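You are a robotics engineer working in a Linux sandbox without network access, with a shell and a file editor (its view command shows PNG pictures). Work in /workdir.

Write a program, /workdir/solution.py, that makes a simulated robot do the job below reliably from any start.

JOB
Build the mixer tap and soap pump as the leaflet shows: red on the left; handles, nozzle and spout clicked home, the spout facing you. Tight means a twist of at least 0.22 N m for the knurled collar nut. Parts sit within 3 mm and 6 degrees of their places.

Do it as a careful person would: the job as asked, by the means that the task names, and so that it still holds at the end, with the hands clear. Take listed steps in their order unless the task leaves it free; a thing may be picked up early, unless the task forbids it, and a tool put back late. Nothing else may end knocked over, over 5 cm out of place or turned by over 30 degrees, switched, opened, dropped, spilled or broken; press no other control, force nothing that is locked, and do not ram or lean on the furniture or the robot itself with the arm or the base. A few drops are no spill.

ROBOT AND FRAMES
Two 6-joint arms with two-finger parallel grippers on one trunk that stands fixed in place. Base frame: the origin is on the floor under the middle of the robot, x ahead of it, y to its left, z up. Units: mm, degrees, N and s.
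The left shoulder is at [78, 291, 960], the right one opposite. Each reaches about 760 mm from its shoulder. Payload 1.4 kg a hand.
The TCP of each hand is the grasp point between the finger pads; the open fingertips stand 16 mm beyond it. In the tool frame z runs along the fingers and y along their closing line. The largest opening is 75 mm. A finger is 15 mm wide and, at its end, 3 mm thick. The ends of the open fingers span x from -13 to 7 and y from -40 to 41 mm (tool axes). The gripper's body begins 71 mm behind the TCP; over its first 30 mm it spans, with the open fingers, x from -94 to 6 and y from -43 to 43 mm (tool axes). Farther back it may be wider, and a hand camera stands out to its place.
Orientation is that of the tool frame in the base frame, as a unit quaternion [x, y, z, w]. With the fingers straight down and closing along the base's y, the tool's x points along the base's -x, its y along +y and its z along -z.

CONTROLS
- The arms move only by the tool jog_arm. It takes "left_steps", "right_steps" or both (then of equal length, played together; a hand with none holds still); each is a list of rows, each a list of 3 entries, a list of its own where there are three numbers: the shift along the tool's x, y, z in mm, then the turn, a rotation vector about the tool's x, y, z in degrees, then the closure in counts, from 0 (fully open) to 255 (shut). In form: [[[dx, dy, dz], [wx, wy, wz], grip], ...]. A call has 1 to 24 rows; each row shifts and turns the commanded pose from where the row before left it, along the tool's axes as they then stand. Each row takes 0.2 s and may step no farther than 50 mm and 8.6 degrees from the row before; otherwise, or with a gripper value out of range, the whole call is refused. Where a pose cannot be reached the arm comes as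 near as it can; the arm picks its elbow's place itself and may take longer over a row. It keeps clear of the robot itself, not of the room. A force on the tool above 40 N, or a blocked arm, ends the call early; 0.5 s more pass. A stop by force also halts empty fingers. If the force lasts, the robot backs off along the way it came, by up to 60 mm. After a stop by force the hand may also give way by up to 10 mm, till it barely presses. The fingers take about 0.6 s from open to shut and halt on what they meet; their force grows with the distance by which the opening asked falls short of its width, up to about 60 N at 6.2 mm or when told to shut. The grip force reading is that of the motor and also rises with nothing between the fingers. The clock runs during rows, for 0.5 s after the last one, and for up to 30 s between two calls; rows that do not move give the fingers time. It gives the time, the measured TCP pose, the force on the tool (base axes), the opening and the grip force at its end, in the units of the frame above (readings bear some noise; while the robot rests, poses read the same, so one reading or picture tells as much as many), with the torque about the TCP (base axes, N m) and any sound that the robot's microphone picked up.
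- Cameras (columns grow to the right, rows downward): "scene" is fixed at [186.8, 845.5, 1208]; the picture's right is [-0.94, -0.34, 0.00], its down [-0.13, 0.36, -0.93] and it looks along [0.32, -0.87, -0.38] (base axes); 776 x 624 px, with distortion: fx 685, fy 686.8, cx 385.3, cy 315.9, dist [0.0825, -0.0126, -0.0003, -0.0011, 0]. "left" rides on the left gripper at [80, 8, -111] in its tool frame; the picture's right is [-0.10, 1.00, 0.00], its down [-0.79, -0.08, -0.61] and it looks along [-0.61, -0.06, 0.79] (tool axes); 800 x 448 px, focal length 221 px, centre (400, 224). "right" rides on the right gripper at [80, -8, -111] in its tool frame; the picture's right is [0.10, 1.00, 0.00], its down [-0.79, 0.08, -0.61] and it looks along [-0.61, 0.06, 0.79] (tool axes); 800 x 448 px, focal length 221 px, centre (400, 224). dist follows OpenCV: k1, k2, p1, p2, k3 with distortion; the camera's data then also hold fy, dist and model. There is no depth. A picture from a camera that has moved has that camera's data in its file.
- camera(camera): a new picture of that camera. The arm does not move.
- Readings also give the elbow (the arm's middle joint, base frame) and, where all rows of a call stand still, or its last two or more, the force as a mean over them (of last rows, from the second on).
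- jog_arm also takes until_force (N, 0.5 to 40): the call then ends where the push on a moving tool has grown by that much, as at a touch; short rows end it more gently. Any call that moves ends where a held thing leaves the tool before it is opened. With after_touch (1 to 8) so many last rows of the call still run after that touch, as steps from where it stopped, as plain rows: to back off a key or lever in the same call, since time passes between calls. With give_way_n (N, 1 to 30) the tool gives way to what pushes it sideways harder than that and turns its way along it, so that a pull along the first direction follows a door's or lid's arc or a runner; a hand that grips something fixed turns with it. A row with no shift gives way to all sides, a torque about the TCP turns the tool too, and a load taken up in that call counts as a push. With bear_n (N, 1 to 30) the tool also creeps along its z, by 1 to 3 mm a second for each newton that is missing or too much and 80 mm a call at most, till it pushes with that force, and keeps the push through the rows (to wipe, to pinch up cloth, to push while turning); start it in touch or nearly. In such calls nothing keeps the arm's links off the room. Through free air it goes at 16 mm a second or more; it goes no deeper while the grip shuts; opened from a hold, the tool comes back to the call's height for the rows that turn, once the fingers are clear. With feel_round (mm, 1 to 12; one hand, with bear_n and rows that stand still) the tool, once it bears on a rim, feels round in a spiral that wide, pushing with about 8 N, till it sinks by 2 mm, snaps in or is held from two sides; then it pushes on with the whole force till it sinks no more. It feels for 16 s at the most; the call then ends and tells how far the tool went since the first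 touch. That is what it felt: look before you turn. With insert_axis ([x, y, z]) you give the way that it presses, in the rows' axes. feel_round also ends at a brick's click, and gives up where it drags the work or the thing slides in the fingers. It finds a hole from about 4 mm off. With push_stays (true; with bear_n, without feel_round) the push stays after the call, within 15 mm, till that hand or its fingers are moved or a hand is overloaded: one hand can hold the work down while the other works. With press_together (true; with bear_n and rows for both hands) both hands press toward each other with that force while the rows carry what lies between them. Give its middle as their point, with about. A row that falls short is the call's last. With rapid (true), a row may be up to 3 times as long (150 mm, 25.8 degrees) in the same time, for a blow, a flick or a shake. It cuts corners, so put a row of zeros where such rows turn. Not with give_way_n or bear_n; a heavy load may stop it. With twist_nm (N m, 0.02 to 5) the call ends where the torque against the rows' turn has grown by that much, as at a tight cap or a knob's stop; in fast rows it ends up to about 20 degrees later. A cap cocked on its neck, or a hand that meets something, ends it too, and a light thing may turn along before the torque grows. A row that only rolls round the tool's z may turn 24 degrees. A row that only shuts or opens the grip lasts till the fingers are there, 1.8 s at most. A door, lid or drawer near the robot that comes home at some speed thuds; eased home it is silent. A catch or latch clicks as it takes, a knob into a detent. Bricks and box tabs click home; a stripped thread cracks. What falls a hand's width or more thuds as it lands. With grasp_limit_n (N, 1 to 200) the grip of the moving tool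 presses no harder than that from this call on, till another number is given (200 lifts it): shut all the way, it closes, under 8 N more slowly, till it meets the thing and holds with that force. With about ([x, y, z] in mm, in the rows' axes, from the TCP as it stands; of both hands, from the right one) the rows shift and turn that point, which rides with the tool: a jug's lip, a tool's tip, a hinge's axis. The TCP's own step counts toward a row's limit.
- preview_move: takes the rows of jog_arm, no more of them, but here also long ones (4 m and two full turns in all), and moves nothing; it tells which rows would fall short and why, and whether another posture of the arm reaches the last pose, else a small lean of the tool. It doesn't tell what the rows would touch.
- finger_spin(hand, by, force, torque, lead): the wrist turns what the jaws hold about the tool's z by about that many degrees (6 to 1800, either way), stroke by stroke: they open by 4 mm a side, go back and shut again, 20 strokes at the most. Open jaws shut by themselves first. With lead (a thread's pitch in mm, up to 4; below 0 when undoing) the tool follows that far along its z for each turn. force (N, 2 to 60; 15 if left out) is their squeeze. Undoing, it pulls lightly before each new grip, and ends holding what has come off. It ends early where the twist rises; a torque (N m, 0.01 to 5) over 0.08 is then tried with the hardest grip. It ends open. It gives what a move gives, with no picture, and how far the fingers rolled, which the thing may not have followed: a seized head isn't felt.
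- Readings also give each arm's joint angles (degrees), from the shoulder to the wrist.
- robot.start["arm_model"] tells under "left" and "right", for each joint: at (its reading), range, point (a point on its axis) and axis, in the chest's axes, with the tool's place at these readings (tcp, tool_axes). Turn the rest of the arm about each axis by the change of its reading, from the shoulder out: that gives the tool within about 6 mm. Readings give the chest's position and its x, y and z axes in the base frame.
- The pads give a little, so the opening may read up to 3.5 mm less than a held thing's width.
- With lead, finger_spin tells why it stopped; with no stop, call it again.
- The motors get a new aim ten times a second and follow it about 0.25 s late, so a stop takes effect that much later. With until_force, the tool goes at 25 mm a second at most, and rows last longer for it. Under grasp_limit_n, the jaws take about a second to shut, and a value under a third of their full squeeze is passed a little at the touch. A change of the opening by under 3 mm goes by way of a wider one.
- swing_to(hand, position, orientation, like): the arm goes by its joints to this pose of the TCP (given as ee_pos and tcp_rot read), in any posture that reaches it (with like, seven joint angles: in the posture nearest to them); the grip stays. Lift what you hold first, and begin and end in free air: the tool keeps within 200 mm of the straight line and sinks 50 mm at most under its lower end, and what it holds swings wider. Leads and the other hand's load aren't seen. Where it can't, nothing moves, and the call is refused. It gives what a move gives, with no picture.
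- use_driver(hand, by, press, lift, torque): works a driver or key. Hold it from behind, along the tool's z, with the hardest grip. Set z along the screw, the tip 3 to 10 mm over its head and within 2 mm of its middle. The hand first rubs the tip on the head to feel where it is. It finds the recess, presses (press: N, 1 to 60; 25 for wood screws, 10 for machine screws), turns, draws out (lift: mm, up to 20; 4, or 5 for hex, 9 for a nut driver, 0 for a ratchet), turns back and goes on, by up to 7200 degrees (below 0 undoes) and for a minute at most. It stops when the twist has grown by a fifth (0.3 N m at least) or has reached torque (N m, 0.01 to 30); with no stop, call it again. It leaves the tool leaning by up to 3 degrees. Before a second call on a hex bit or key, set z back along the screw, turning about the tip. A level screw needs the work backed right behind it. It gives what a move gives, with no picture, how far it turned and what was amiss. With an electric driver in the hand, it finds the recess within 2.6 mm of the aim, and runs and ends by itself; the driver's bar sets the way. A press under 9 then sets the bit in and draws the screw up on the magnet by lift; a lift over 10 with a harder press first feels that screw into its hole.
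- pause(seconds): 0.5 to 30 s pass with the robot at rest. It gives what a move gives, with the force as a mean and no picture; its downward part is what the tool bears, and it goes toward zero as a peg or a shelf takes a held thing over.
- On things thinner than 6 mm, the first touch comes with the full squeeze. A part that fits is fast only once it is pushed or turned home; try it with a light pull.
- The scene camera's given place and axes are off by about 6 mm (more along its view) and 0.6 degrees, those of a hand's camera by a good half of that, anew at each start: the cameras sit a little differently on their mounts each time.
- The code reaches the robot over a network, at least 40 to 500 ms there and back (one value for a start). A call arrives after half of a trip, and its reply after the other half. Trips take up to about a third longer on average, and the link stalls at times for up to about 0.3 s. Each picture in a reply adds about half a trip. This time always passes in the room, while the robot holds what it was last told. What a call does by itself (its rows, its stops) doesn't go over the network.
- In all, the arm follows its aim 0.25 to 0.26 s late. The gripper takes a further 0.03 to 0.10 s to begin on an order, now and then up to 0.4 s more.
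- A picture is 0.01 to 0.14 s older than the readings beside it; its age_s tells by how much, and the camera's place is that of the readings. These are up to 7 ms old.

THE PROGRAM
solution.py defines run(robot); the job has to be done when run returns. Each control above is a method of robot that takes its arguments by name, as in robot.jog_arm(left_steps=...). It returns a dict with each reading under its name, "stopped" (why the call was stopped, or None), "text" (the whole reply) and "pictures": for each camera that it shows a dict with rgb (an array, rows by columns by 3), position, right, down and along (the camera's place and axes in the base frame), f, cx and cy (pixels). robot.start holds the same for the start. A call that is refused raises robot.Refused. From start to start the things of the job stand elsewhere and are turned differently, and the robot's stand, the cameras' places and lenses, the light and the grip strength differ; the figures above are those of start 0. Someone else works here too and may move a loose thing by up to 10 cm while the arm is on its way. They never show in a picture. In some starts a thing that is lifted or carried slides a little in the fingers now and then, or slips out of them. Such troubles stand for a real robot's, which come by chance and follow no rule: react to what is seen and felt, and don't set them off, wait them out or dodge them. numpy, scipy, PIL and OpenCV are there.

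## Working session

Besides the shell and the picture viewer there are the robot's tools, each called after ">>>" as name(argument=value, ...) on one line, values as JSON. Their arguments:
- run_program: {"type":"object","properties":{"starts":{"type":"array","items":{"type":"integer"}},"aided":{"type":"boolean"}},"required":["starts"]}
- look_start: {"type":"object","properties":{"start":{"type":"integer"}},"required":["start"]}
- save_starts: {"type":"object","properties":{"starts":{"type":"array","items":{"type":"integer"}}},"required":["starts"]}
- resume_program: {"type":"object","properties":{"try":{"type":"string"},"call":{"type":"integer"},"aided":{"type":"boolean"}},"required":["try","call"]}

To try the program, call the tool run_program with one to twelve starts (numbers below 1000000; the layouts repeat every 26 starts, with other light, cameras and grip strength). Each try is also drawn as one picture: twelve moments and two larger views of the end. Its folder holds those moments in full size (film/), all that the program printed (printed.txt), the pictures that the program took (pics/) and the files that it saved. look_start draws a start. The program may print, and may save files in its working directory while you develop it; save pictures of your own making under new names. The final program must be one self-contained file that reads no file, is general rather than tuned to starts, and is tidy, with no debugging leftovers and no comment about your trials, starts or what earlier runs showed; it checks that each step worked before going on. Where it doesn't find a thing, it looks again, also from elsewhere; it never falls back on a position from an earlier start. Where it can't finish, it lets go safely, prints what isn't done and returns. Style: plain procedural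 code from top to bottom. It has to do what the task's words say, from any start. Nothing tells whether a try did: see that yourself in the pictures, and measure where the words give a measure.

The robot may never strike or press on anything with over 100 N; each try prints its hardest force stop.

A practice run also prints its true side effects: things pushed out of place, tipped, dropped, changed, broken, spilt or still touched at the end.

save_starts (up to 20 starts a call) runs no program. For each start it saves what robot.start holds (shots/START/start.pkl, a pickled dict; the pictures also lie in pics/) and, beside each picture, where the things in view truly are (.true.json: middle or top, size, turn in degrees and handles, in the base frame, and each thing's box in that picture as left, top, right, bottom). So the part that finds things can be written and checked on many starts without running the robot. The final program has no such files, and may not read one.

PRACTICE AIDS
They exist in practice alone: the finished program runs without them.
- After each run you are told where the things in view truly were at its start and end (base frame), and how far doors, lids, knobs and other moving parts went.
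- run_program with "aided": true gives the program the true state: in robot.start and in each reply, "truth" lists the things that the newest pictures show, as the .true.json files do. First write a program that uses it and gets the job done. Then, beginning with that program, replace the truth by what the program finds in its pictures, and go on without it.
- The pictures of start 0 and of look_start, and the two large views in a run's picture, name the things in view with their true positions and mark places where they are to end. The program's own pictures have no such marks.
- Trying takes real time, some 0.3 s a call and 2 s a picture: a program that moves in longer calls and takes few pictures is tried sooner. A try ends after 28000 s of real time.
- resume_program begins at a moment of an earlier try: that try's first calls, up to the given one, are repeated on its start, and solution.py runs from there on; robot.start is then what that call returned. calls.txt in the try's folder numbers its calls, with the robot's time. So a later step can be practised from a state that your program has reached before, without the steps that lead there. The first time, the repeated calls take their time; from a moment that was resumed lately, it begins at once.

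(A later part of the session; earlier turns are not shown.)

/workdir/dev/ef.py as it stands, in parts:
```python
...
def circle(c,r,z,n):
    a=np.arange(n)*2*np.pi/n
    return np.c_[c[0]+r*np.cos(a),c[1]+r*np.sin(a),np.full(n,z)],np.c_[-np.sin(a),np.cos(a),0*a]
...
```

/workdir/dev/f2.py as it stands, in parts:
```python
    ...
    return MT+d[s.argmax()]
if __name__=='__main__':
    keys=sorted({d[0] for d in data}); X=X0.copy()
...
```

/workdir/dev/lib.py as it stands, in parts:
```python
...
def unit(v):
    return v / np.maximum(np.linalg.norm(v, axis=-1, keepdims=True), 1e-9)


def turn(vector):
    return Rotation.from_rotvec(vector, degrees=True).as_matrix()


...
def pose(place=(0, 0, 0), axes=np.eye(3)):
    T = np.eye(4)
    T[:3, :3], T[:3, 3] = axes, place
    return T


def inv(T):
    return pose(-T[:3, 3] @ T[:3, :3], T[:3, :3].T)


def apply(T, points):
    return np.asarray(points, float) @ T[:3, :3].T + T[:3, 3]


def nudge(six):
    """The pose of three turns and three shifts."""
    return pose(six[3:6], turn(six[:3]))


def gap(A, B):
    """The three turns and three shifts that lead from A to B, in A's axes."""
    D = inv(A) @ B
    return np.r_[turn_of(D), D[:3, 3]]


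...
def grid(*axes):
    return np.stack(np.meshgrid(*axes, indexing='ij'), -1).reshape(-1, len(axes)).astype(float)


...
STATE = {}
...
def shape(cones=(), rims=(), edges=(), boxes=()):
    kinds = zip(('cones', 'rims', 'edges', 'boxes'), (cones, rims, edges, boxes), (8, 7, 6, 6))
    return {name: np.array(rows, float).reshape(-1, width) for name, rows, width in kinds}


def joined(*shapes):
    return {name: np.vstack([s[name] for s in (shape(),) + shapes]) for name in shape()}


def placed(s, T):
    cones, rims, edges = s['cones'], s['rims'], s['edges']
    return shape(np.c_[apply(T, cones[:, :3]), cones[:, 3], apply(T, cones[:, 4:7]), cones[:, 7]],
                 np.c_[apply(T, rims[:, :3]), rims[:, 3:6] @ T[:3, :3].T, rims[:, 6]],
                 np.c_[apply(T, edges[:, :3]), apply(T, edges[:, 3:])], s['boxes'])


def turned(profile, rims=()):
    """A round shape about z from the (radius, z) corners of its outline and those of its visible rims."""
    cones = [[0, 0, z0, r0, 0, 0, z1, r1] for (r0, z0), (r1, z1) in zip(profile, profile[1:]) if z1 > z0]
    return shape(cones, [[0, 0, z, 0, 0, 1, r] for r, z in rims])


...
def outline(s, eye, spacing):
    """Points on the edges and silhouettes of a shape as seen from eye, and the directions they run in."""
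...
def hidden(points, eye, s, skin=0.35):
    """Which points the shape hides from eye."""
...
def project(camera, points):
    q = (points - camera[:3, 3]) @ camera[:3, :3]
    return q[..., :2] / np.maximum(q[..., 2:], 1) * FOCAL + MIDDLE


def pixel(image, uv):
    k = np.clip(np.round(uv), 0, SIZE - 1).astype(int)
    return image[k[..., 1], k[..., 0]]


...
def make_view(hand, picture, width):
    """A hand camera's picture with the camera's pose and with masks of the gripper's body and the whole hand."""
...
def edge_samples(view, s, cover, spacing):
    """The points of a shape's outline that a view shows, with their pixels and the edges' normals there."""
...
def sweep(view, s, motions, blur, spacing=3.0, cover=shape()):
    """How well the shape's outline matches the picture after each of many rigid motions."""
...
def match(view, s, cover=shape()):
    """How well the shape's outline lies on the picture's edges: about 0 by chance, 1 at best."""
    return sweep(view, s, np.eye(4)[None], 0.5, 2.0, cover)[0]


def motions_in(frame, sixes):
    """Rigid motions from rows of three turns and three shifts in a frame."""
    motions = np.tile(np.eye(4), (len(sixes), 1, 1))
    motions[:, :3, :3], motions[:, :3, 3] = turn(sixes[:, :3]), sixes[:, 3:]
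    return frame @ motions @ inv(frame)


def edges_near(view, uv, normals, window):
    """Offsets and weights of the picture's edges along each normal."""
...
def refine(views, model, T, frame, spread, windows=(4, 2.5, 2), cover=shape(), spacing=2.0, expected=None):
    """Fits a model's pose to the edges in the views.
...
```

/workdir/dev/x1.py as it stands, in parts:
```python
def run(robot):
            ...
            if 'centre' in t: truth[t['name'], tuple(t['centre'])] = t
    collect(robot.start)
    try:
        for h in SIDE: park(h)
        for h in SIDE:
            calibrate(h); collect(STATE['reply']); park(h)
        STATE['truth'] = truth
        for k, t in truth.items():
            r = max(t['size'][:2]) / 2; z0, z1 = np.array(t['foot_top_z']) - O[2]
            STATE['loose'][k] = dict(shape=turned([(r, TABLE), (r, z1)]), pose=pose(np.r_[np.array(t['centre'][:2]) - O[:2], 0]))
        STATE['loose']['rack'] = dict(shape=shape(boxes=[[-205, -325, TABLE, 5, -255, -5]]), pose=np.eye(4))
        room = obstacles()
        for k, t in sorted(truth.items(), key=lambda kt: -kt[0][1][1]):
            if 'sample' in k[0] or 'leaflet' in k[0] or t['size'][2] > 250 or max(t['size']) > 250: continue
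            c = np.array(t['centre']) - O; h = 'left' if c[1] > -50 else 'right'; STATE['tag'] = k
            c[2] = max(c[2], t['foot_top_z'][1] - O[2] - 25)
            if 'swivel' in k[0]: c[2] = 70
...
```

>>> run_program(starts=[0,9], aided=true)

```text
start 0: the program ran to its end; ended at 174 s after 86 calls; force stops 0; side effects: none; picture: runs/007_start0/film.png
truly, at the start (base frame, mm): red tap cartridge middle [468.0, 380.0, 755.0], turned -70.0 degrees; valve shroud middle [600.0, 255.0, 742.0], turned -60.0 degrees; blue tap cartridge middle [424.0, 201.0, 755.0], turned -74.0 degrees; valve shroud middle [519.0, 246.0, 742.0], turned -111.0 degrees; spout bush middle [395.0, -346.0, 747.0], turned -61.0 degrees; spout trim ring middle [410.0, -409.0, 736.0], turned -80.0 degrees; soap pump flange middle [370.0, -275.0, 760.0], turned -90.0 degrees; soap pump middle [440.0, -275.0, 778.0], turned -90.0 degrees; knurled collar nut middle [408.0, 322.0, 737.0], turned -112.0 degrees; red cross handle middle [708.0, 268.0, 744.0], turned -38.0 degrees; knurled collar nut middle [392.0, 103.0, 737.0], turned -87.0 degrees; blue cross handle middle [646.0, 99.0, 744.0], turned -62.0 degrees; swivel spout middle [559.0, -313.0, 842.0], turned 50.0 degrees; soap nozzle middle [489.0, -408.0, 742.0], turned 82.0 degrees
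truly, at the end (base frame, mm): red tap cartridge middle [468.0, 380.0, 755.0], turned -70.0 degrees; valve shroud middle [600.0, 255.0, 742.0], turned -60.0 degrees; blue tap cartridge middle [424.0, 201.0, 755.0], turned -74.0 degrees; valve shroud middle [519.0, 246.0, 742.0], turned -111.0 degrees; spout bush middle [395.0, -346.0, 747.0], turned -61.0 degrees; spout trim ring middle [410.0, -409.0, 736.0], turned -80.0 degrees; soap pump flange middle [370.0, -275.0, 760.0], turned -90.0 degrees; soap pump middle [440.0, -275.0, 778.0], turned -90.0 degrees; knurled collar nut middle [408.0, 322.0, 737.0], turned -112.0 degrees; red cross handle middle [708.0, 268.0, 744.0], turned -38.0 degrees; knurled collar nut middle [392.0, 103.0, 737.0], turned -87.0 degrees; blue cross handle middle [646.0, 99.0, 744.0], turned -62.0 degrees; swivel spout middle [559.0, -313.0, 842.0], turned 50.0 degrees; soap nozzle middle [489.0, -408.0, 742.0], turned 82.0 degrees; concrete sample middle [380.0, -575.0, 738.0], turned -87.0 degrees; oak sample middle [490.0, -575.0, 738.0], turned -94.0 degrees
(370.0, -275.0, 760.0)) 160 50 45
   travel [-172.49 -281.89   37.1 ] height -100 0.8 [12.8 20.2]
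  66 r 134.7 [-172.1 -282.3   37.5] h49 t45.3 lag [-0.2 -0.6 -0.3] F [-0.85, 0.37, 0.27] M [0.01, -0.03, -0.04] w 74.9 0.1   
('soap pump', (440.0, -275.0, 778.0)) 130 -35 60
   travel [ -81.15 -294.56   68.01] height 180 1.5 [20.3 15.5]
  68 r 140.5 [ -81.8 -294.9   67.8] h-35 t59.9 lag [ 0.4 -0.6 -0.1] F [-0.5, -0.4, 0.4] M [-0.03, -0.01, -0.01] w 74.9 0.0   
  69 r 141.2 [ -81.8 -294.9   67.8] h-35 t59.9 lag [ 0.4 -0.6 -0.1] F [0.06, 0.0, 0.61] M [-0.02, 0.02, 0.0] w 74.9 0.1   
('soap pump', (440.0, -275.0, 778.0)) 160 20 45
   travel [ -98.11 -281.73   69.1 ] height 100 1.5 [16.1 15.1]
  71 r 144.9 [ -98.2 -282.7   68.8] h20 t44.9 lag [ 0.5 -0.9 -0.1] F [0.49, 0.12, 0.25] M [0.0, 0.01, -0.01] w 74.9 0.1   
('spout bush', (395.0, -346.0, 747.0)) 130 -20 60
   travel [-125.92 -364.46   23.01] height 60 1.5 [15.3 16.2]
  73 r 148.5 [-126.1 -364.9   23.1] h-32 t59.8 lag [-0.1 -0.5 -0. ] F [-0.41, -0.32, 0.77] M [-0.03, 0.03, 0.04] w 74.9 0.0   
('spout bush', (395.0, -346.0, 747.0)) 160 50 45
   travel [-145.81 -352.56   24.1 ] height 60 1.5 [16.4 11.3]
  75 r 153.0 [-145.5 -352.6   24.2] h38 t44.8 lag [-0.1 -0.2  0.1] F [-0.37, -0.03, 0.51] M [0.0, 0.01, 0.01] w 74.9 0.1   
('soap nozzle', (489.0, -408.0, 742.0)) 160 50 45
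   travel [ -51.05 -414.52   19.1 ] height 60 1.5 [11.2 17.9]
  77 r 156.2 [ -49.7 -415.8   19.5] h33 t44.9 lag [-0.5 -1.8 -0. ] F [0.26, 0.22, -0.11] M [0.02, 0.02, 0.01] w 74.9 0.0   
('spout trim ring', (410.0, -409.0, 736.0)) 80 -20 60
   travel [ -77.28 -459.84   -9.12] height 20 1.5 [17.2 10.8]
  79 r 160.0 [ -78.  -459.2   -7.7] h-40 t59.6 lag [-0.7 -0.1 -1.7] F [-0.21, -0.05, 0.9] M [-0.01, 0.0, -0.01] w 74.9 0.0   
('spout trim ring', (410.0, -409.0, 736.0)) 130 50 45
   travel [-108.1  -403.49   -4.1 ] height 20 1.5 [12.5 10.9]
  81 r 164.1 [-108.2 -404.4   -3.4] h29 t44.9 lag [-0.1 -0.7 -0.9] F [-0.25, 0.24, 0.68] M [-0.01, 0.02, 0.01] w 74.9 0.1   
  83 l 166.4 [-101.9   96.7  218.5] h19 t45.0 lag [ 0.8 -0.2  1.4] F [-1.0, 0.2, -0.4] M [-0.02, -0.05, -0.05] w 75.0 0.1   
  84 l 169.2 [-296.1  359.7  199.1] h21 t15.2 lag [-0.4  0.   1. ] F [0.7, 0.6, 0.3] M [-0.04, 0.01, 0.0] w 75.0 0.1   
  85 r 171.4 [-106.2 -404.7  217.9] h29 t44.9 lag [ 0.3 -1.3  2.7] F [1.2, 1.0, -0.9] M [-0.03, -0.05, 0.03] w 74.9 0.1   
  86 r 173.9 [-300.8 -365.7  223.8] h-22 t15.2 lag [-1.6  1.3  0.8] F [-0.8, -0.6, 0.5] M [0.0, 0.0, 0.0] w 74.9 0.0

start 9: the program ran to its end; ended at 183 s after 88 calls; force stops 0; side effects: none; picture: runs/007_start9/film.png
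truly, at the start (base frame, mm): red tap cartridge middle [369.0, 316.0, 755.0], turned -70.0 degrees; valve shroud middle [480.0, 281.0, 742.0], turned -84.0 degrees; blue tap cartridge middle [376.0, 142.0, 755.0], turned -121.0 degrees; valve shroud middle [543.0, 191.0, 742.0], turned -114.0 degrees; spout bush middle [339.0, -330.0, 747.0], turned -102.0 degrees; spout trim ring middle [411.0, -402.0, 736.0], turned -75.0 degrees; soap pump flange middle [370.0, -275.0, 760.0], turned -90.0 degrees; soap pump middle [440.0, -275.0, 778.0], turned -90.0 degrees; knurled collar nut middle [424.0, 354.0, 737.0], turned -84.0 degrees; red cross handle middle [572.0, 305.0, 744.0], turned -80.0 degrees; knurled collar nut middle [410.0, 212.0, 737.0], turned -91.0 degrees; blue cross handle middle [644.0, 205.0, 744.0], turned -41.0 degrees; swivel spout middle [559.0, -313.0, 842.0], turned 50.0 degrees; soap nozzle middle [516.0, -413.0, 742.0], turned 72.0 degrees
truly, at the end (base frame, mm): red tap cartridge middle [369.0, 316.0, 755.0], turned -70.0 degrees; valve shroud middle [480.0, 281.0, 742.0], turned -84.0 degrees; blue tap cartridge middle [376.0, 142.0, 755.0], turned -121.0 degrees; valve shroud middle [543.0, 191.0, 742.0], turned -114.0 degrees; spout bush middle [339.0, -330.0, 747.0], turned -102.0 degrees; spout trim ring middle [411.0, -402.0, 736.0], turned -75.0 degrees; soap pump flange middle [370.0, -275.0, 760.0], turned -90.0 degrees; soap pump middle [440.0, -275.0, 778.0], turned -90.0 degrees; knurled collar nut middle [424.0, 354.0, 737.0], turned -84.0 degrees; red cross handle middle [572.0, 305.0, 744.0], turned -80.0 degrees; knurled collar nut middle [410.0, 212.0, 737.0], turned -91.0 degrees; blue cross handle middle [644.0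, 205.0, 744.0], turned -41.0 degrees; swivel spout middle [559.0, -313.0, 842.0], turned 50.0 degrees; soap nozzle middle [516.0, -413.0, 742.0], turned 72.0 degrees; concrete sample middle [380.0, -575.0, 738.0], turned -87.0 degrees; oak sample middle [490.0, -575.0, 738.0], turned -94.0 degrees
3.9   32. ] h-22 t60.0 lag [ 0.5  0.5 -0. ] F [0.33, 0.21, 0.61] M [0.0, -0.01, -0.03] w 74.9 0.0   
('soap pump flange', (370.0, -275.0, 760.0)) 160 50 45
   travel [-167.58 -280.79   32.3 ] height 60 1.5 [18.1 14.2]
  69 r 143.7 [-167.4 -280.8   32.5] h48 t44.9 lag [-0.2 -0.2 -0.1] F [-0.16, 0.09, 0.77] M [0.01, 0.03, 0.0] w 74.9 0.0   
('soap pump', (440.0, -275.0, 778.0)) 130 -20 60
   travel [ -76.95 -294.36   64.39] height 60 5.9 [14.1 22.4]
  71 r 147.6 [ -77.7 -294.8   62.9] h-21 t60.0 lag [ 1.6 -0.6  0.4] F [-0.44, -0.48, -0.1] M [0.01, 0.04, 0.01] w 74.9 0.0   
('soap pump', (440.0, -275.0, 778.0)) 160 20 45
   travel [ -93.33 -283.2    64.3 ] height 180 1.5 [22.6 11.4]
  73 r 152.3 [ -94.1 -283.    65. ] h19 t45.2 lag [ 0.   0.4 -0.9] F [0.03, 0.03, 0.18] M [0.02, -0.01, 0.02] w 74.9 0.1   
('spout bush', (339.0, -330.0, 747.0)) 55 -35 60
   travel [-136.8  -409.69  -12.31] height 60 1.5 [12.5 13.5]
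  75 r 156.5 [-136.8 -409.6  -12.5] h-48 t59.7 lag [0.3 0.  0. ] F [-0.03, 0.32, 0.33] M [-0.02, -0.01, 0.0] w 74.9 0.0   
('spout bush', (339.0, -330.0, 747.0)) 160 50 45
   travel [-196.81 -336.45   19.3 ] height 60 1.5 [13.8 10.8]
  77 r 161.8 [-196.1 -336.3   19.1] h37 t45.2 lag [-0.3 -0.4  0.7] F [-0.17, 0.22, 0.46] M [-0.03, 0.03, 0.04] w 74.9 0.0   
('spout trim ring', (411.0, -402.0, 736.0)) 160 -20 60
   travel [-129.27 -411.05   21.07] height 60 2.3 [10.  18.8]
  79 r 166.6 [-129.4 -411.3   20.8] h-41 t60.1 lag [ 0.3 -0.2  0.3] F [0.07, -0.12, 0.64] M [-0.02, 0.01, -0.02] w 74.9 0.1   
('spout trim ring', (411.0, -402.0, 736.0)) 130 50 45
   travel [-102.07 -397.33   -8.91] height -100 2.6 [19.1 24.1]
  81 r 170.3 [-100.9 -397.4   -8.5] h29 t45.3 lag [-1.  -0.7  0.4] F [-0.76, 0.54, 0.47] M [0.0, -0.02, -0.02] w 74.9 0.1   
('soap nozzle', (516.0, -413.0, 742.0)) 200 50 45
   travel [ -46.84 -437.25   37.24] height -100 7.1 [23.6 28.2]
  83 r 172.7 [ -46.5 -436.9   37.3] h32 t45.1 lag [-0.2  0.1  0.4] F [-1.17, 0.87, -0.23] M [-0.01, -0.03, 0.02] w 74.9 0.1   
  85 l 175.1 [-86.1 106.7 219.5] h-10 t45.0 lag [ 1.1 -0.4 -0.6] F [-1.3, 0.8, -0.5] M [-0.04, -0.04, 0.0] w 75.0 0.0   
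  86 l 178.0 [-301.4  379.3  194. ] h19 t15.3 lag [-0.3 -0.6 -0.8] F [-0.5, -0.4, 0.3] M [0.01, -0.03, -0.01] w 75.0 0.2   
  87 r 180.0 [ -46.4 -437.8  218. ] h32 t45.0 lag [ 1.7 -0.5  1. ] F [0.2, 0.3, -0.5] M [0.04, -0.06, 0.01] w 74.9 0.0   
  88 r 182.6 [-286.8 -355.2  240.6] h-21 t15.1 lag [-1.1  0.3  0. ] F [0.8, 0.1, -0.5] M [0.02, -0.03, 0.0] w 74.9 0.0
```

```bash
cd /workdir; grep -E "tap |mount|errors|search" runs/007_start9/printed.txt | grep -v "^('" | head -30; cat > dev/vw.py <<'E'
from lib import *
def load(run):
    S=pickle.load(open(f'/workdir/runs/{run}/state.pkl','rb')); STATE.clear(); STATE.update(S); return S
def rgb_of(v): return cv2.imdecode(v['png'],1)
def view_of(v): return make_view(v['hand'],dict(v['picture'],rgb=rgb_of(v)),v['width'])
def virtual(rgb,cam,P,half,px=500,gam=.7):
    """upright virtual camera looking at P; half = half field in mm. returns image and projector"""
    e=cam[:3,3]; z=unit(P-e); x=unit(np.cross(z,Z)); y=np.cross(z,x); f=px/2/half*np.linalg.norm(P-e)
    g=(grid(np.arange(px),np.arange(px))-(px-1)/2)/f
    uv=project(cam,e+100*(z+g[:,1:]*x+g[:,:1]*y)).reshape(px,px,2).astype(np.float32)
    im=cv2.remap((255*(rgb/255.)**gam).astype(np.uint8),uv[...,0],uv[...,1],cv2.INTER_CUBIC)[...,::-1].copy()
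    def pr(Q):
        q=(np.asarray(Q,float)-e)@np.c_[x,y,z]; return q[...,:2]/q[...,2:]*f+(px-1)/2
    return im,pr
def dots(im,uv,c=(255,255,0),r=1):
    for u in uv: cv2.circle(im,tuple(np.round(u*16).astype(int)),int(16*r),c,-1,cv2.LINE_AA,4)
def sheet(ims,cols,out='/workdir/pics/a.png'):
    ims=list(ims)
    while len(ims)%cols: ims.append(np.zeros_like(ims[0]))
    cv2.imwrite(out,np.vstack([np.hstack(ims[i:i+cols]) for i in range(0,len(ims),cols)]))
def label(im,s,y=15): cv2.putText(im,str(s),(4,y),0,.5,(0,255,255),1,cv2.LINE_AA); return im
O=np.array([540,15,796.])
E
cd dev; cat > v1.py <<'E'
from vw import *
ims=[]
for run in('007_start0','007_start9'):
    S=load(run)
    for v in S['views']:
        if v['tag']:
            c=np.array(v['tag'][1])-O; d=np.linalg.norm(v['camera'][:3,3]-c)
            im,_=virtual(rgb_of(v),v['camera'],c,130 if 'swivel' in v['tag'][0] else 42,300); ims.append((v['tag'][0],label(im,f"{v['tag'][0][-12:]} {run[-1]}/{v['call']} {d:.0f}")))
ims.sort(key=lambda t:t[0]); print(len(ims))
sheet([i[1] for i in ims],7)
E
python3 v1.py
```

```text
0.55 0.55 0.56 0.56 0.32 0.15 search left [ -2.88  -4.1    0.84 557.96  -4.91 816.59] 0.56
   tap left [ 0.12 -0.01 -0.03  0.1   0.76  0.13] 0.56
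   tap left [ 0.16 -0.15  0.3  -0.33  1.04  2.29] 0.62
   tap left [ 0.16  0.23  0.31 -0.11  1.78  3.21] 0.64
   tap left [ 0.27  0.03  0.43  0.19 -2.24 -0.14] 0.61
   tap left [ 0.01  0.12 -0.   -0.11  1.13 -0.34] 0.64
   tap left [-0.45  0.08  0.32 -0.26 -3.44  0.7 ] 0.46
   tap left [-0.11  0.29 -0.31 -1.45 -2.44 -0.67] 0.55
   tap left [ 0.05 -0.03 -0.02 -0.19  0.2  -0.54] 0.6
mount left [ 0.22  0.06 -0.05 -1.47 -0.43  0.19] 0.77
errors left [  0.03   0.57   0.63   4.23  -0.37  -1.1    0.09  -0.55   1.17  30.69 -27.5   23.26   0.1   -0.1    0.01   0.15   0.07  -0.85]
0.57 0.57 0.57 0.23 0.18 0.22 search right [ -3.06   3.67   1.11 531.85 -10.09 769.53] 0.57
   tap right [-0.38  0.04 -0.07 -0.1  -2.36 -1.21] 0.57
   tap right [ 0.12  0.2  -0.26  1.15 -4.55 -3.58] 0.63
   tap right [-0.78 -0.09  0.84  3.15  3.78  5.34] 0.62
   tap right [-0.6  -0.07 -0.03 -0.18 -7.12 -5.38] 0.64
   tap right [ 0.11 -0.33  0.02  0.28 -0.53  1.25] 0.62
   tap right [-0.36 -0.1   0.03 -2.96  3.25 -0.01] 0.49
   tap right [-0.17 -0.31 -0.47  3.42 -3.47 -3.58] 0.6
   tap right [ 0.32  0.03 -0.21 -1.13 -1.56 -0.04] 0.66
mount right [ 0.14  0.17 -0.2   3.66  1.74 -4.64] 0.76
errors right [  0.03   0.01   1.69  -6.21   0.67  -2.19  -0.56  -1.27   1.16 -22.91 -38.7  -23.25  -0.02   0.33  -0.07  -0.1    0.88  -0.01]
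46
```

View /workdir/pics/a.png

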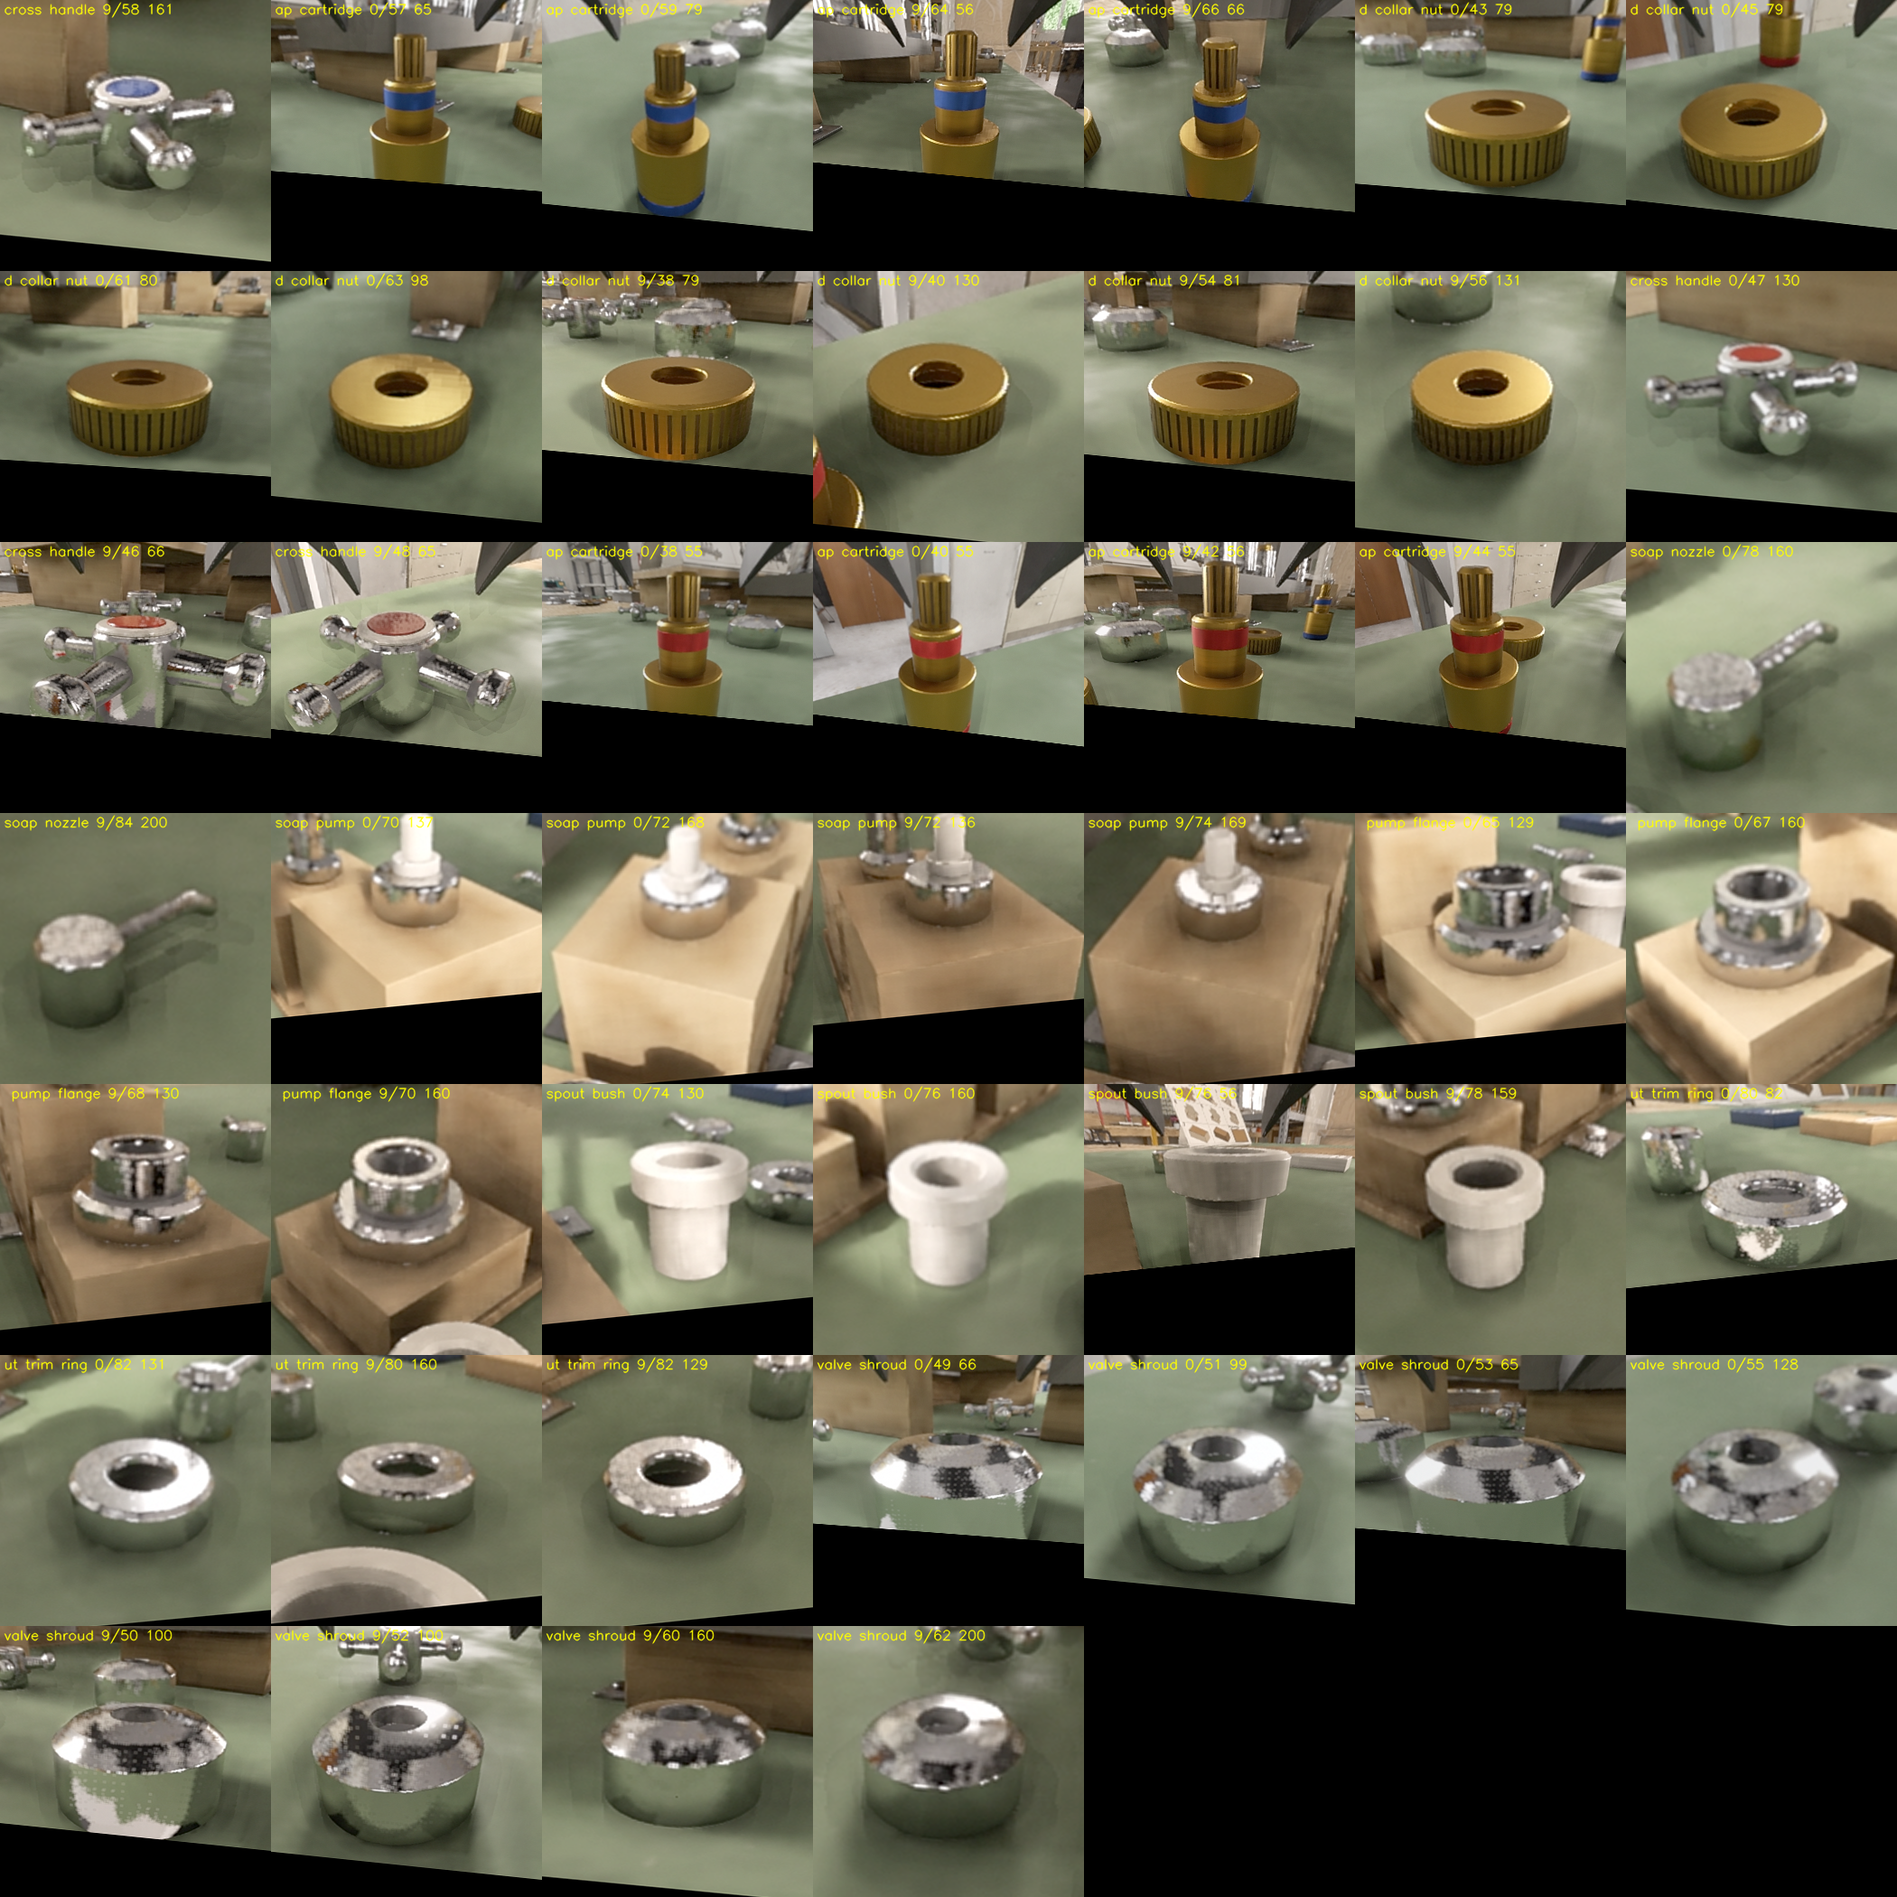

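```bash
cd /workdir/dev; cat > dims.py <<'E'
from vw import *
import sys
def rod(points,radii): return shape([np.r_[a,ra,b,rb] for a,ra,b,rb in zip(points,radii,points[1:],radii[1:])])
def cart(p): return turned([(p['R'],0),(p['R'],p['h1']),(p['r2'],p['h1']),(p['r2'],p['h2']),(p['r3'],p['h2']),(p['r3'],p['H'])],[(p['R'],p['b0']),(p['R'],p['h1']),(p['r2'],p['b1']),(p['r2'],p['b2']),(p['r2'],p['h2']),(p['r3'],p['H']),(p['r2'],p['h1'])])
def nut(p): return turned([(p['R'],0),(p['R'],p['h1']),(p['r2'],p['H'])],[(p['R'],p['b']),(p['R'],p['h1']),(p['r2'],p['H']),(p['ri'],p['H'])])
def shroud(p): return turned([(p['R'],0),(p['R'],p['h1']),(p['r2'],p['h2']),(p['ri'],p['H'])],[(p['R'],0),(p['R'],p['h1']),(p['r2'],p['h2']),(p['ri'],p['H'])])
def ring(p): return turned([(p['R'],0),(p['R'],p['h1']),(p['r2'],p['H'])],[(p['R'],0),(p['R'],p['h1']),(p['r2'],p['H']),(p['ri'],p['H'])])
def bush(p): return turned([(p['r1'],0),(p['r1'],p['h1']),(p['R'],p['h1']),(p['R'],p['H'])],[(p['r1'],p['b']),(p['R'],p['h1']),(p['R'],p['H']),(p['ri'],p['H'])])
def handle(p):
    hub=turned([(p['R'],0),(p['R'],p['h1']),(p['r2'],p['h2'])],[(p['R'],0),(p['R'],p['h1']),(p['r2'],p['h2']),(p['rb'],p['H'])])
    arm=rod([[x,0,p['za']] for x in(p['R'],p['x1'],p['x2'],p['x3'],p['L'])],[p['ra'],p['ra2'],p['rk'],p['rk'],p['re']])
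    return joined(hub,*[placed(arm,pose(axes=turn(Z*a))) for a in(0,90,180,270)])
def nozzle(p):
    return joined(turned([(p['R'],0),(p['R'],p['h1']),(p['r2'],p['H'])],[(p['R'],0),(p['R'],p['h1']),(p['r2'],p['H'])]),rod([[p['R'],0,p['z1']],[p['x2'],0,p['z2']],[p['x3'],0,p['z3']]],[p['ra']]*3))
def flange(p): return turned([(p['R'],p['h0']),(p['R'],p['h1']),(p['r2'],p['h1']),(p['r2'],p['H'])],[(p['R'],p['h0']),(p['R'],p['h1']),(p['r2'],p['h2']),(p['r2'],p['H']),(p['ri'],p['H'])])
def pump(p): return turned([(p['R'],p['h0']),(p['R'],p['h1']),(p['r2'],p['h1']),(p['r2'],p['h2']),(p['r3'],p['h2']),(p['r3'],p['H'])],[(p['R'],p['h0']),(p['R'],p['h1']),(p['r2'],p['h1b']),(p['r2'],p['h2']),(p['r3'],p['H'])])
M={'cartridge':(cart,dict(R=12,H=51,h1=22,r2=7.5,h2=38,r3=4.5,b0=3,b1=29,b2=35)),
'nut':(nut,dict(R=21,H=14,h1=13,r2=20,ri=8,b=.5)),'shroud':(shroud,dict(R=24.5,H=25,h1=17,r2=17,h2=23,ri=8)),'ring':(ring,dict(R=21,H=13,h1=11,r2=19,ri=10.5)),
'bush':(bush,dict(R=17,H=35,r1=13,h1=26,ri=10.5,b=.5)),'handle':(handle,dict(R=11.5,H=27.5,h1=24,r2=10,h2=27,rb=7.5,za=17,x1=24,x2=27,x3=30,L=33,ra=4.5,ra2=4.3,rk=6,re=3.5)),
'nozzle':(nozzle,dict(R=12.5,H=24,h1=23,r2=11.5,z1=18,x2=48,z2=20,x3=53,z3=14,ra=3.5)),
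'flange':(flange,dict(R=20,H=44,h0=22,h1=29,r2=15,h2=31,ri=10)),'soap pump':(pump,dict(R=12.5,H=79,h0=52,h1=62,h1b=63,r2=6.5,h2=67,r3=4.5))}
def collect(runs,name,maxd=190):
    out=[]
    for run in runs:
        S=load(run)
        for k,t in S['truth'].items():
            if not k[0].endswith(name): continue
            c=np.array(t['centre'])-O; yaw=t['yaw']-90; c[2]=t['foot_top_z'][0]-O[2]
            if name=='nozzle': c=c-turn(Z*yaw)@X*21.5
            for v in S['views']:
                d=np.linalg.norm(v['camera'][:3,3]-c-Z*t['size'][2]*.7); uv=project(v['camera'],c+Z*t['size'][2]*.7)
                if d<maxd and 20<uv[1]<215 and 100<uv[0]<700: out.append([view_of(v),pose(c,turn(Z*yaw)),rgb_of(v),d,t['size'][2]])
    return out
def fitdims(name,V,fixed=('R','H')):
    f,p=M[name]; p=dict(p); p0=dict(p); keys=list(p); sig=np.array([.15 if k in fixed else 1.5 for k in keys])
    for v in V:
        s=np.arange(-7,7.1,.7); F=pose(v[1][:3,3]); mo=motions_in(F,grid([0],[0],[0],s,s,[-2,0,2])); v.append(v[1])
        v[1]=mo[sweep(v[0],placed(f(p),v[1]),mo,1.,1.5).argmax()]@v[1]
    for W in(4,3,3,2.5,2,2,2):
        H=np.diag(.6/sig**2); g=-H@np.array([p[k]-p0[k] for k in keys])
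        for v in V:
            view=v[0]; F=pose(v[1][:3,3]); sp=np.array([.5,.5,4 if name in('handle','nozzle') else .01,4,4,2])
            v[1],sc,info=refine([view],f(p),v[1],F,sp,(W,),spacing=1.,expected=v[5])
            s=placed(f(p),v[1]); eye=view['camera'][:3,3]; P,D=outline(s,eye,1.); uv=project(view['camera'],P); n=unit((project(view['camera'],P+.5*D)-uv)[:,::-1]*[-1,1]); ok=~pixel(view['mask'],uv)&~hidden(P,eye,s)
            J=[]
            for k in keys:
                for e in(1e-4,-1e-4):
                    Q,_=outline(placed(f({**p,k:p[k]+e}),v[1]),eye,1.)
                    if len(Q)==len(P): break
                J.append(((project(view['camera'],Q)-uv)*n).sum(1)/e)
            Jp=np.array([((project(view['camera'],apply(F@nudge(d*1e-3)@inv(F),P))-uv)*n).sum(1)/1e-3 for d in np.eye(6)]).T[ok]; J=np.array(J).T[ok]
            off,w=edges_near(view,uv[ok],n[ok],W); k_=w*np.exp(-.5*(off/max(.7,W/3))**2); k_/=k_.sum(1,keepdims=True)+.15; a=k_.sum(1); r=(k_*off).sum(1)
            A=(Jp*a[:,None]).T@Jp+np.diag(.6/sp**2); B=(J*a[:,None]).T@Jp
            pr=-np.diag(.6/sp**2)@gap(np.eye(4),inv(F)@v[1]@inv(v[5])@F)
            H+=(J*a[:,None]).T@J-B@np.linalg.solve(A,B.T); g+=J.T@r-B@np.linalg.solve(A,Jp.T@r+pr)
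        for k,d in zip(keys,np.linalg.solve(H,g)): p[k]+=d
    print(name,len(V),{k:round(float(x),1) for k,x in p.items()})
    V.sort(key=lambda v:v[3]); ims=[]
    print('   match',np.round([match(v[0],placed(f(p),v[1])) for v in V[:8]],2),'off',np.std([v[1][:3,3]-v[5][:3,3] for v in V],0),np.mean([v[1][:3,3]-v[5][:3,3] for v in V],0))
    for v in V[:3:2]:
        im,pr=virtual(v[2],v[0]['camera'],v[1][:3,3]+Z*(v[4]-min(v[4]/2,20)),40 if name in('handle','nozzle') else 32,400); dots(im,pr(edge_samples(v[0],placed(f(p),v[1]),shape(),1.5)[0])); ims.append(im)
    return ims
if __name__=='__main__':
    ims=[]
    for name in M: ims+=fitdims(name,collect(('007_start0','007_start9'),name,230 if name=='nozzle' else 180))
    sheet(ims,5)
E
python3 dims.py
```

```text
cartridge 15 {'R': 11.9, 'H': 51.1, 'h1': 23.5, 'r2': 7.2, 'h2': 38.9, 'r3': 4.1, 'b0': 5.2, 'b1': 30.5, 'b2': 36.5}
   match [0.56 0.43 0.46 0.34 0.33 0.57 0.51 0.51] off [2.18 3.24 1.16] [-0.64  0.19  2.15]
nut 14 {'R': 21.2, 'H': 14.2, 'h1': 13.3, 'r2': 20.3, 'ri': 7.8, 'b': 0.3}
   match [0.85 0.59 0.82 0.78 0.78 0.89 0.89 0.4 ] off [1.1  2.12 0.75] [-1.24  1.07  1.94]
shroud 17 {'R': 24.4, 'H': 25.2, 'h1': 18.1, 'r2': 17.3, 'h2': 23.5, 'ri': 8.0}
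   match [0.45 0.41 0.48 0.48 0.46 0.51 0.45 0.61] off [4.37 2.11 0.94] [1.45 0.08 1.83]
ring 6 {'R': 21.1, 'H': 13.1, 'h1': 11.2, 'r2': 19.7, 'ri': 10.6}
   match [0.56 0.72 0.7  0.07 0.74 0.65] off [3.15 3.87 0.97] [-1.42  0.01  0.97]
bush 9 {'R': 17.0, 'H': 35.0, 'r1': 12.2, 'h1': 26.0, 'ri': 11.1, 'b': 0.7}
   match [0.66 0.69 0.73 0.71 0.64 0.7  0.82 0.69] off [0.71 1.7  0.94] [-0.58 -1.19  0.63]
handle 6 {'R': 11.8, 'H': 27.5, 'h1': 24.5, 'r2': 10.4, 'h2': 27.1, 'rb': 7.7, 'za': 16.8, 'x1': 24.1, 'x2': 27.0, 'x3': 30.8, 'L': 32.7, 'ra': 4.7, 'ra2': 3.8, 'rk': 6.1, 're': 3.3}
   match [0.43 0.35 0.67 0.57 0.56 0.62] off [2.77 4.17 0.8 ] [1.25 0.53 2.88]
nozzle 9 {'R': 12.5, 'H': 24.1, 'h1': 21.7, 'r2': 10.7, 'z1': 18.4, 'x2': 44.9, 'z2': 18.2, 'x3': 51.9, 'z3': 12.6, 'ra': 2.5}
   match [0.47 0.55 0.46 0.6  0.64 0.44 0.33 0.45] off [3.41 5.46 1.16] [ 2.03 -1.63  1.23]
flange 5 {'R': 19.9, 'H': 44.0, 'h0': 22.8, 'h1': 29.4, 'r2': 14.5, 'h2': 31.6, 'ri': 9.8}
   match [0.42 0.48 0.46 0.66 0.65] off [1.18 2.7  1.05] [ 0.49 -1.01 -0.53]
soap pump 6 {'R': 12.6, 'H': 79.0, 'h0': 52.6, 'h1': 63.4, 'h1b': 64.5, 'r2': 6.4, 'h2': 67.9, 'r3': 4.2}
   match [0.46 0.52 0.39 0.49 0.56 0.58] off [4.9  3.9  0.89] [-1.11  0.86  0.67]
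```

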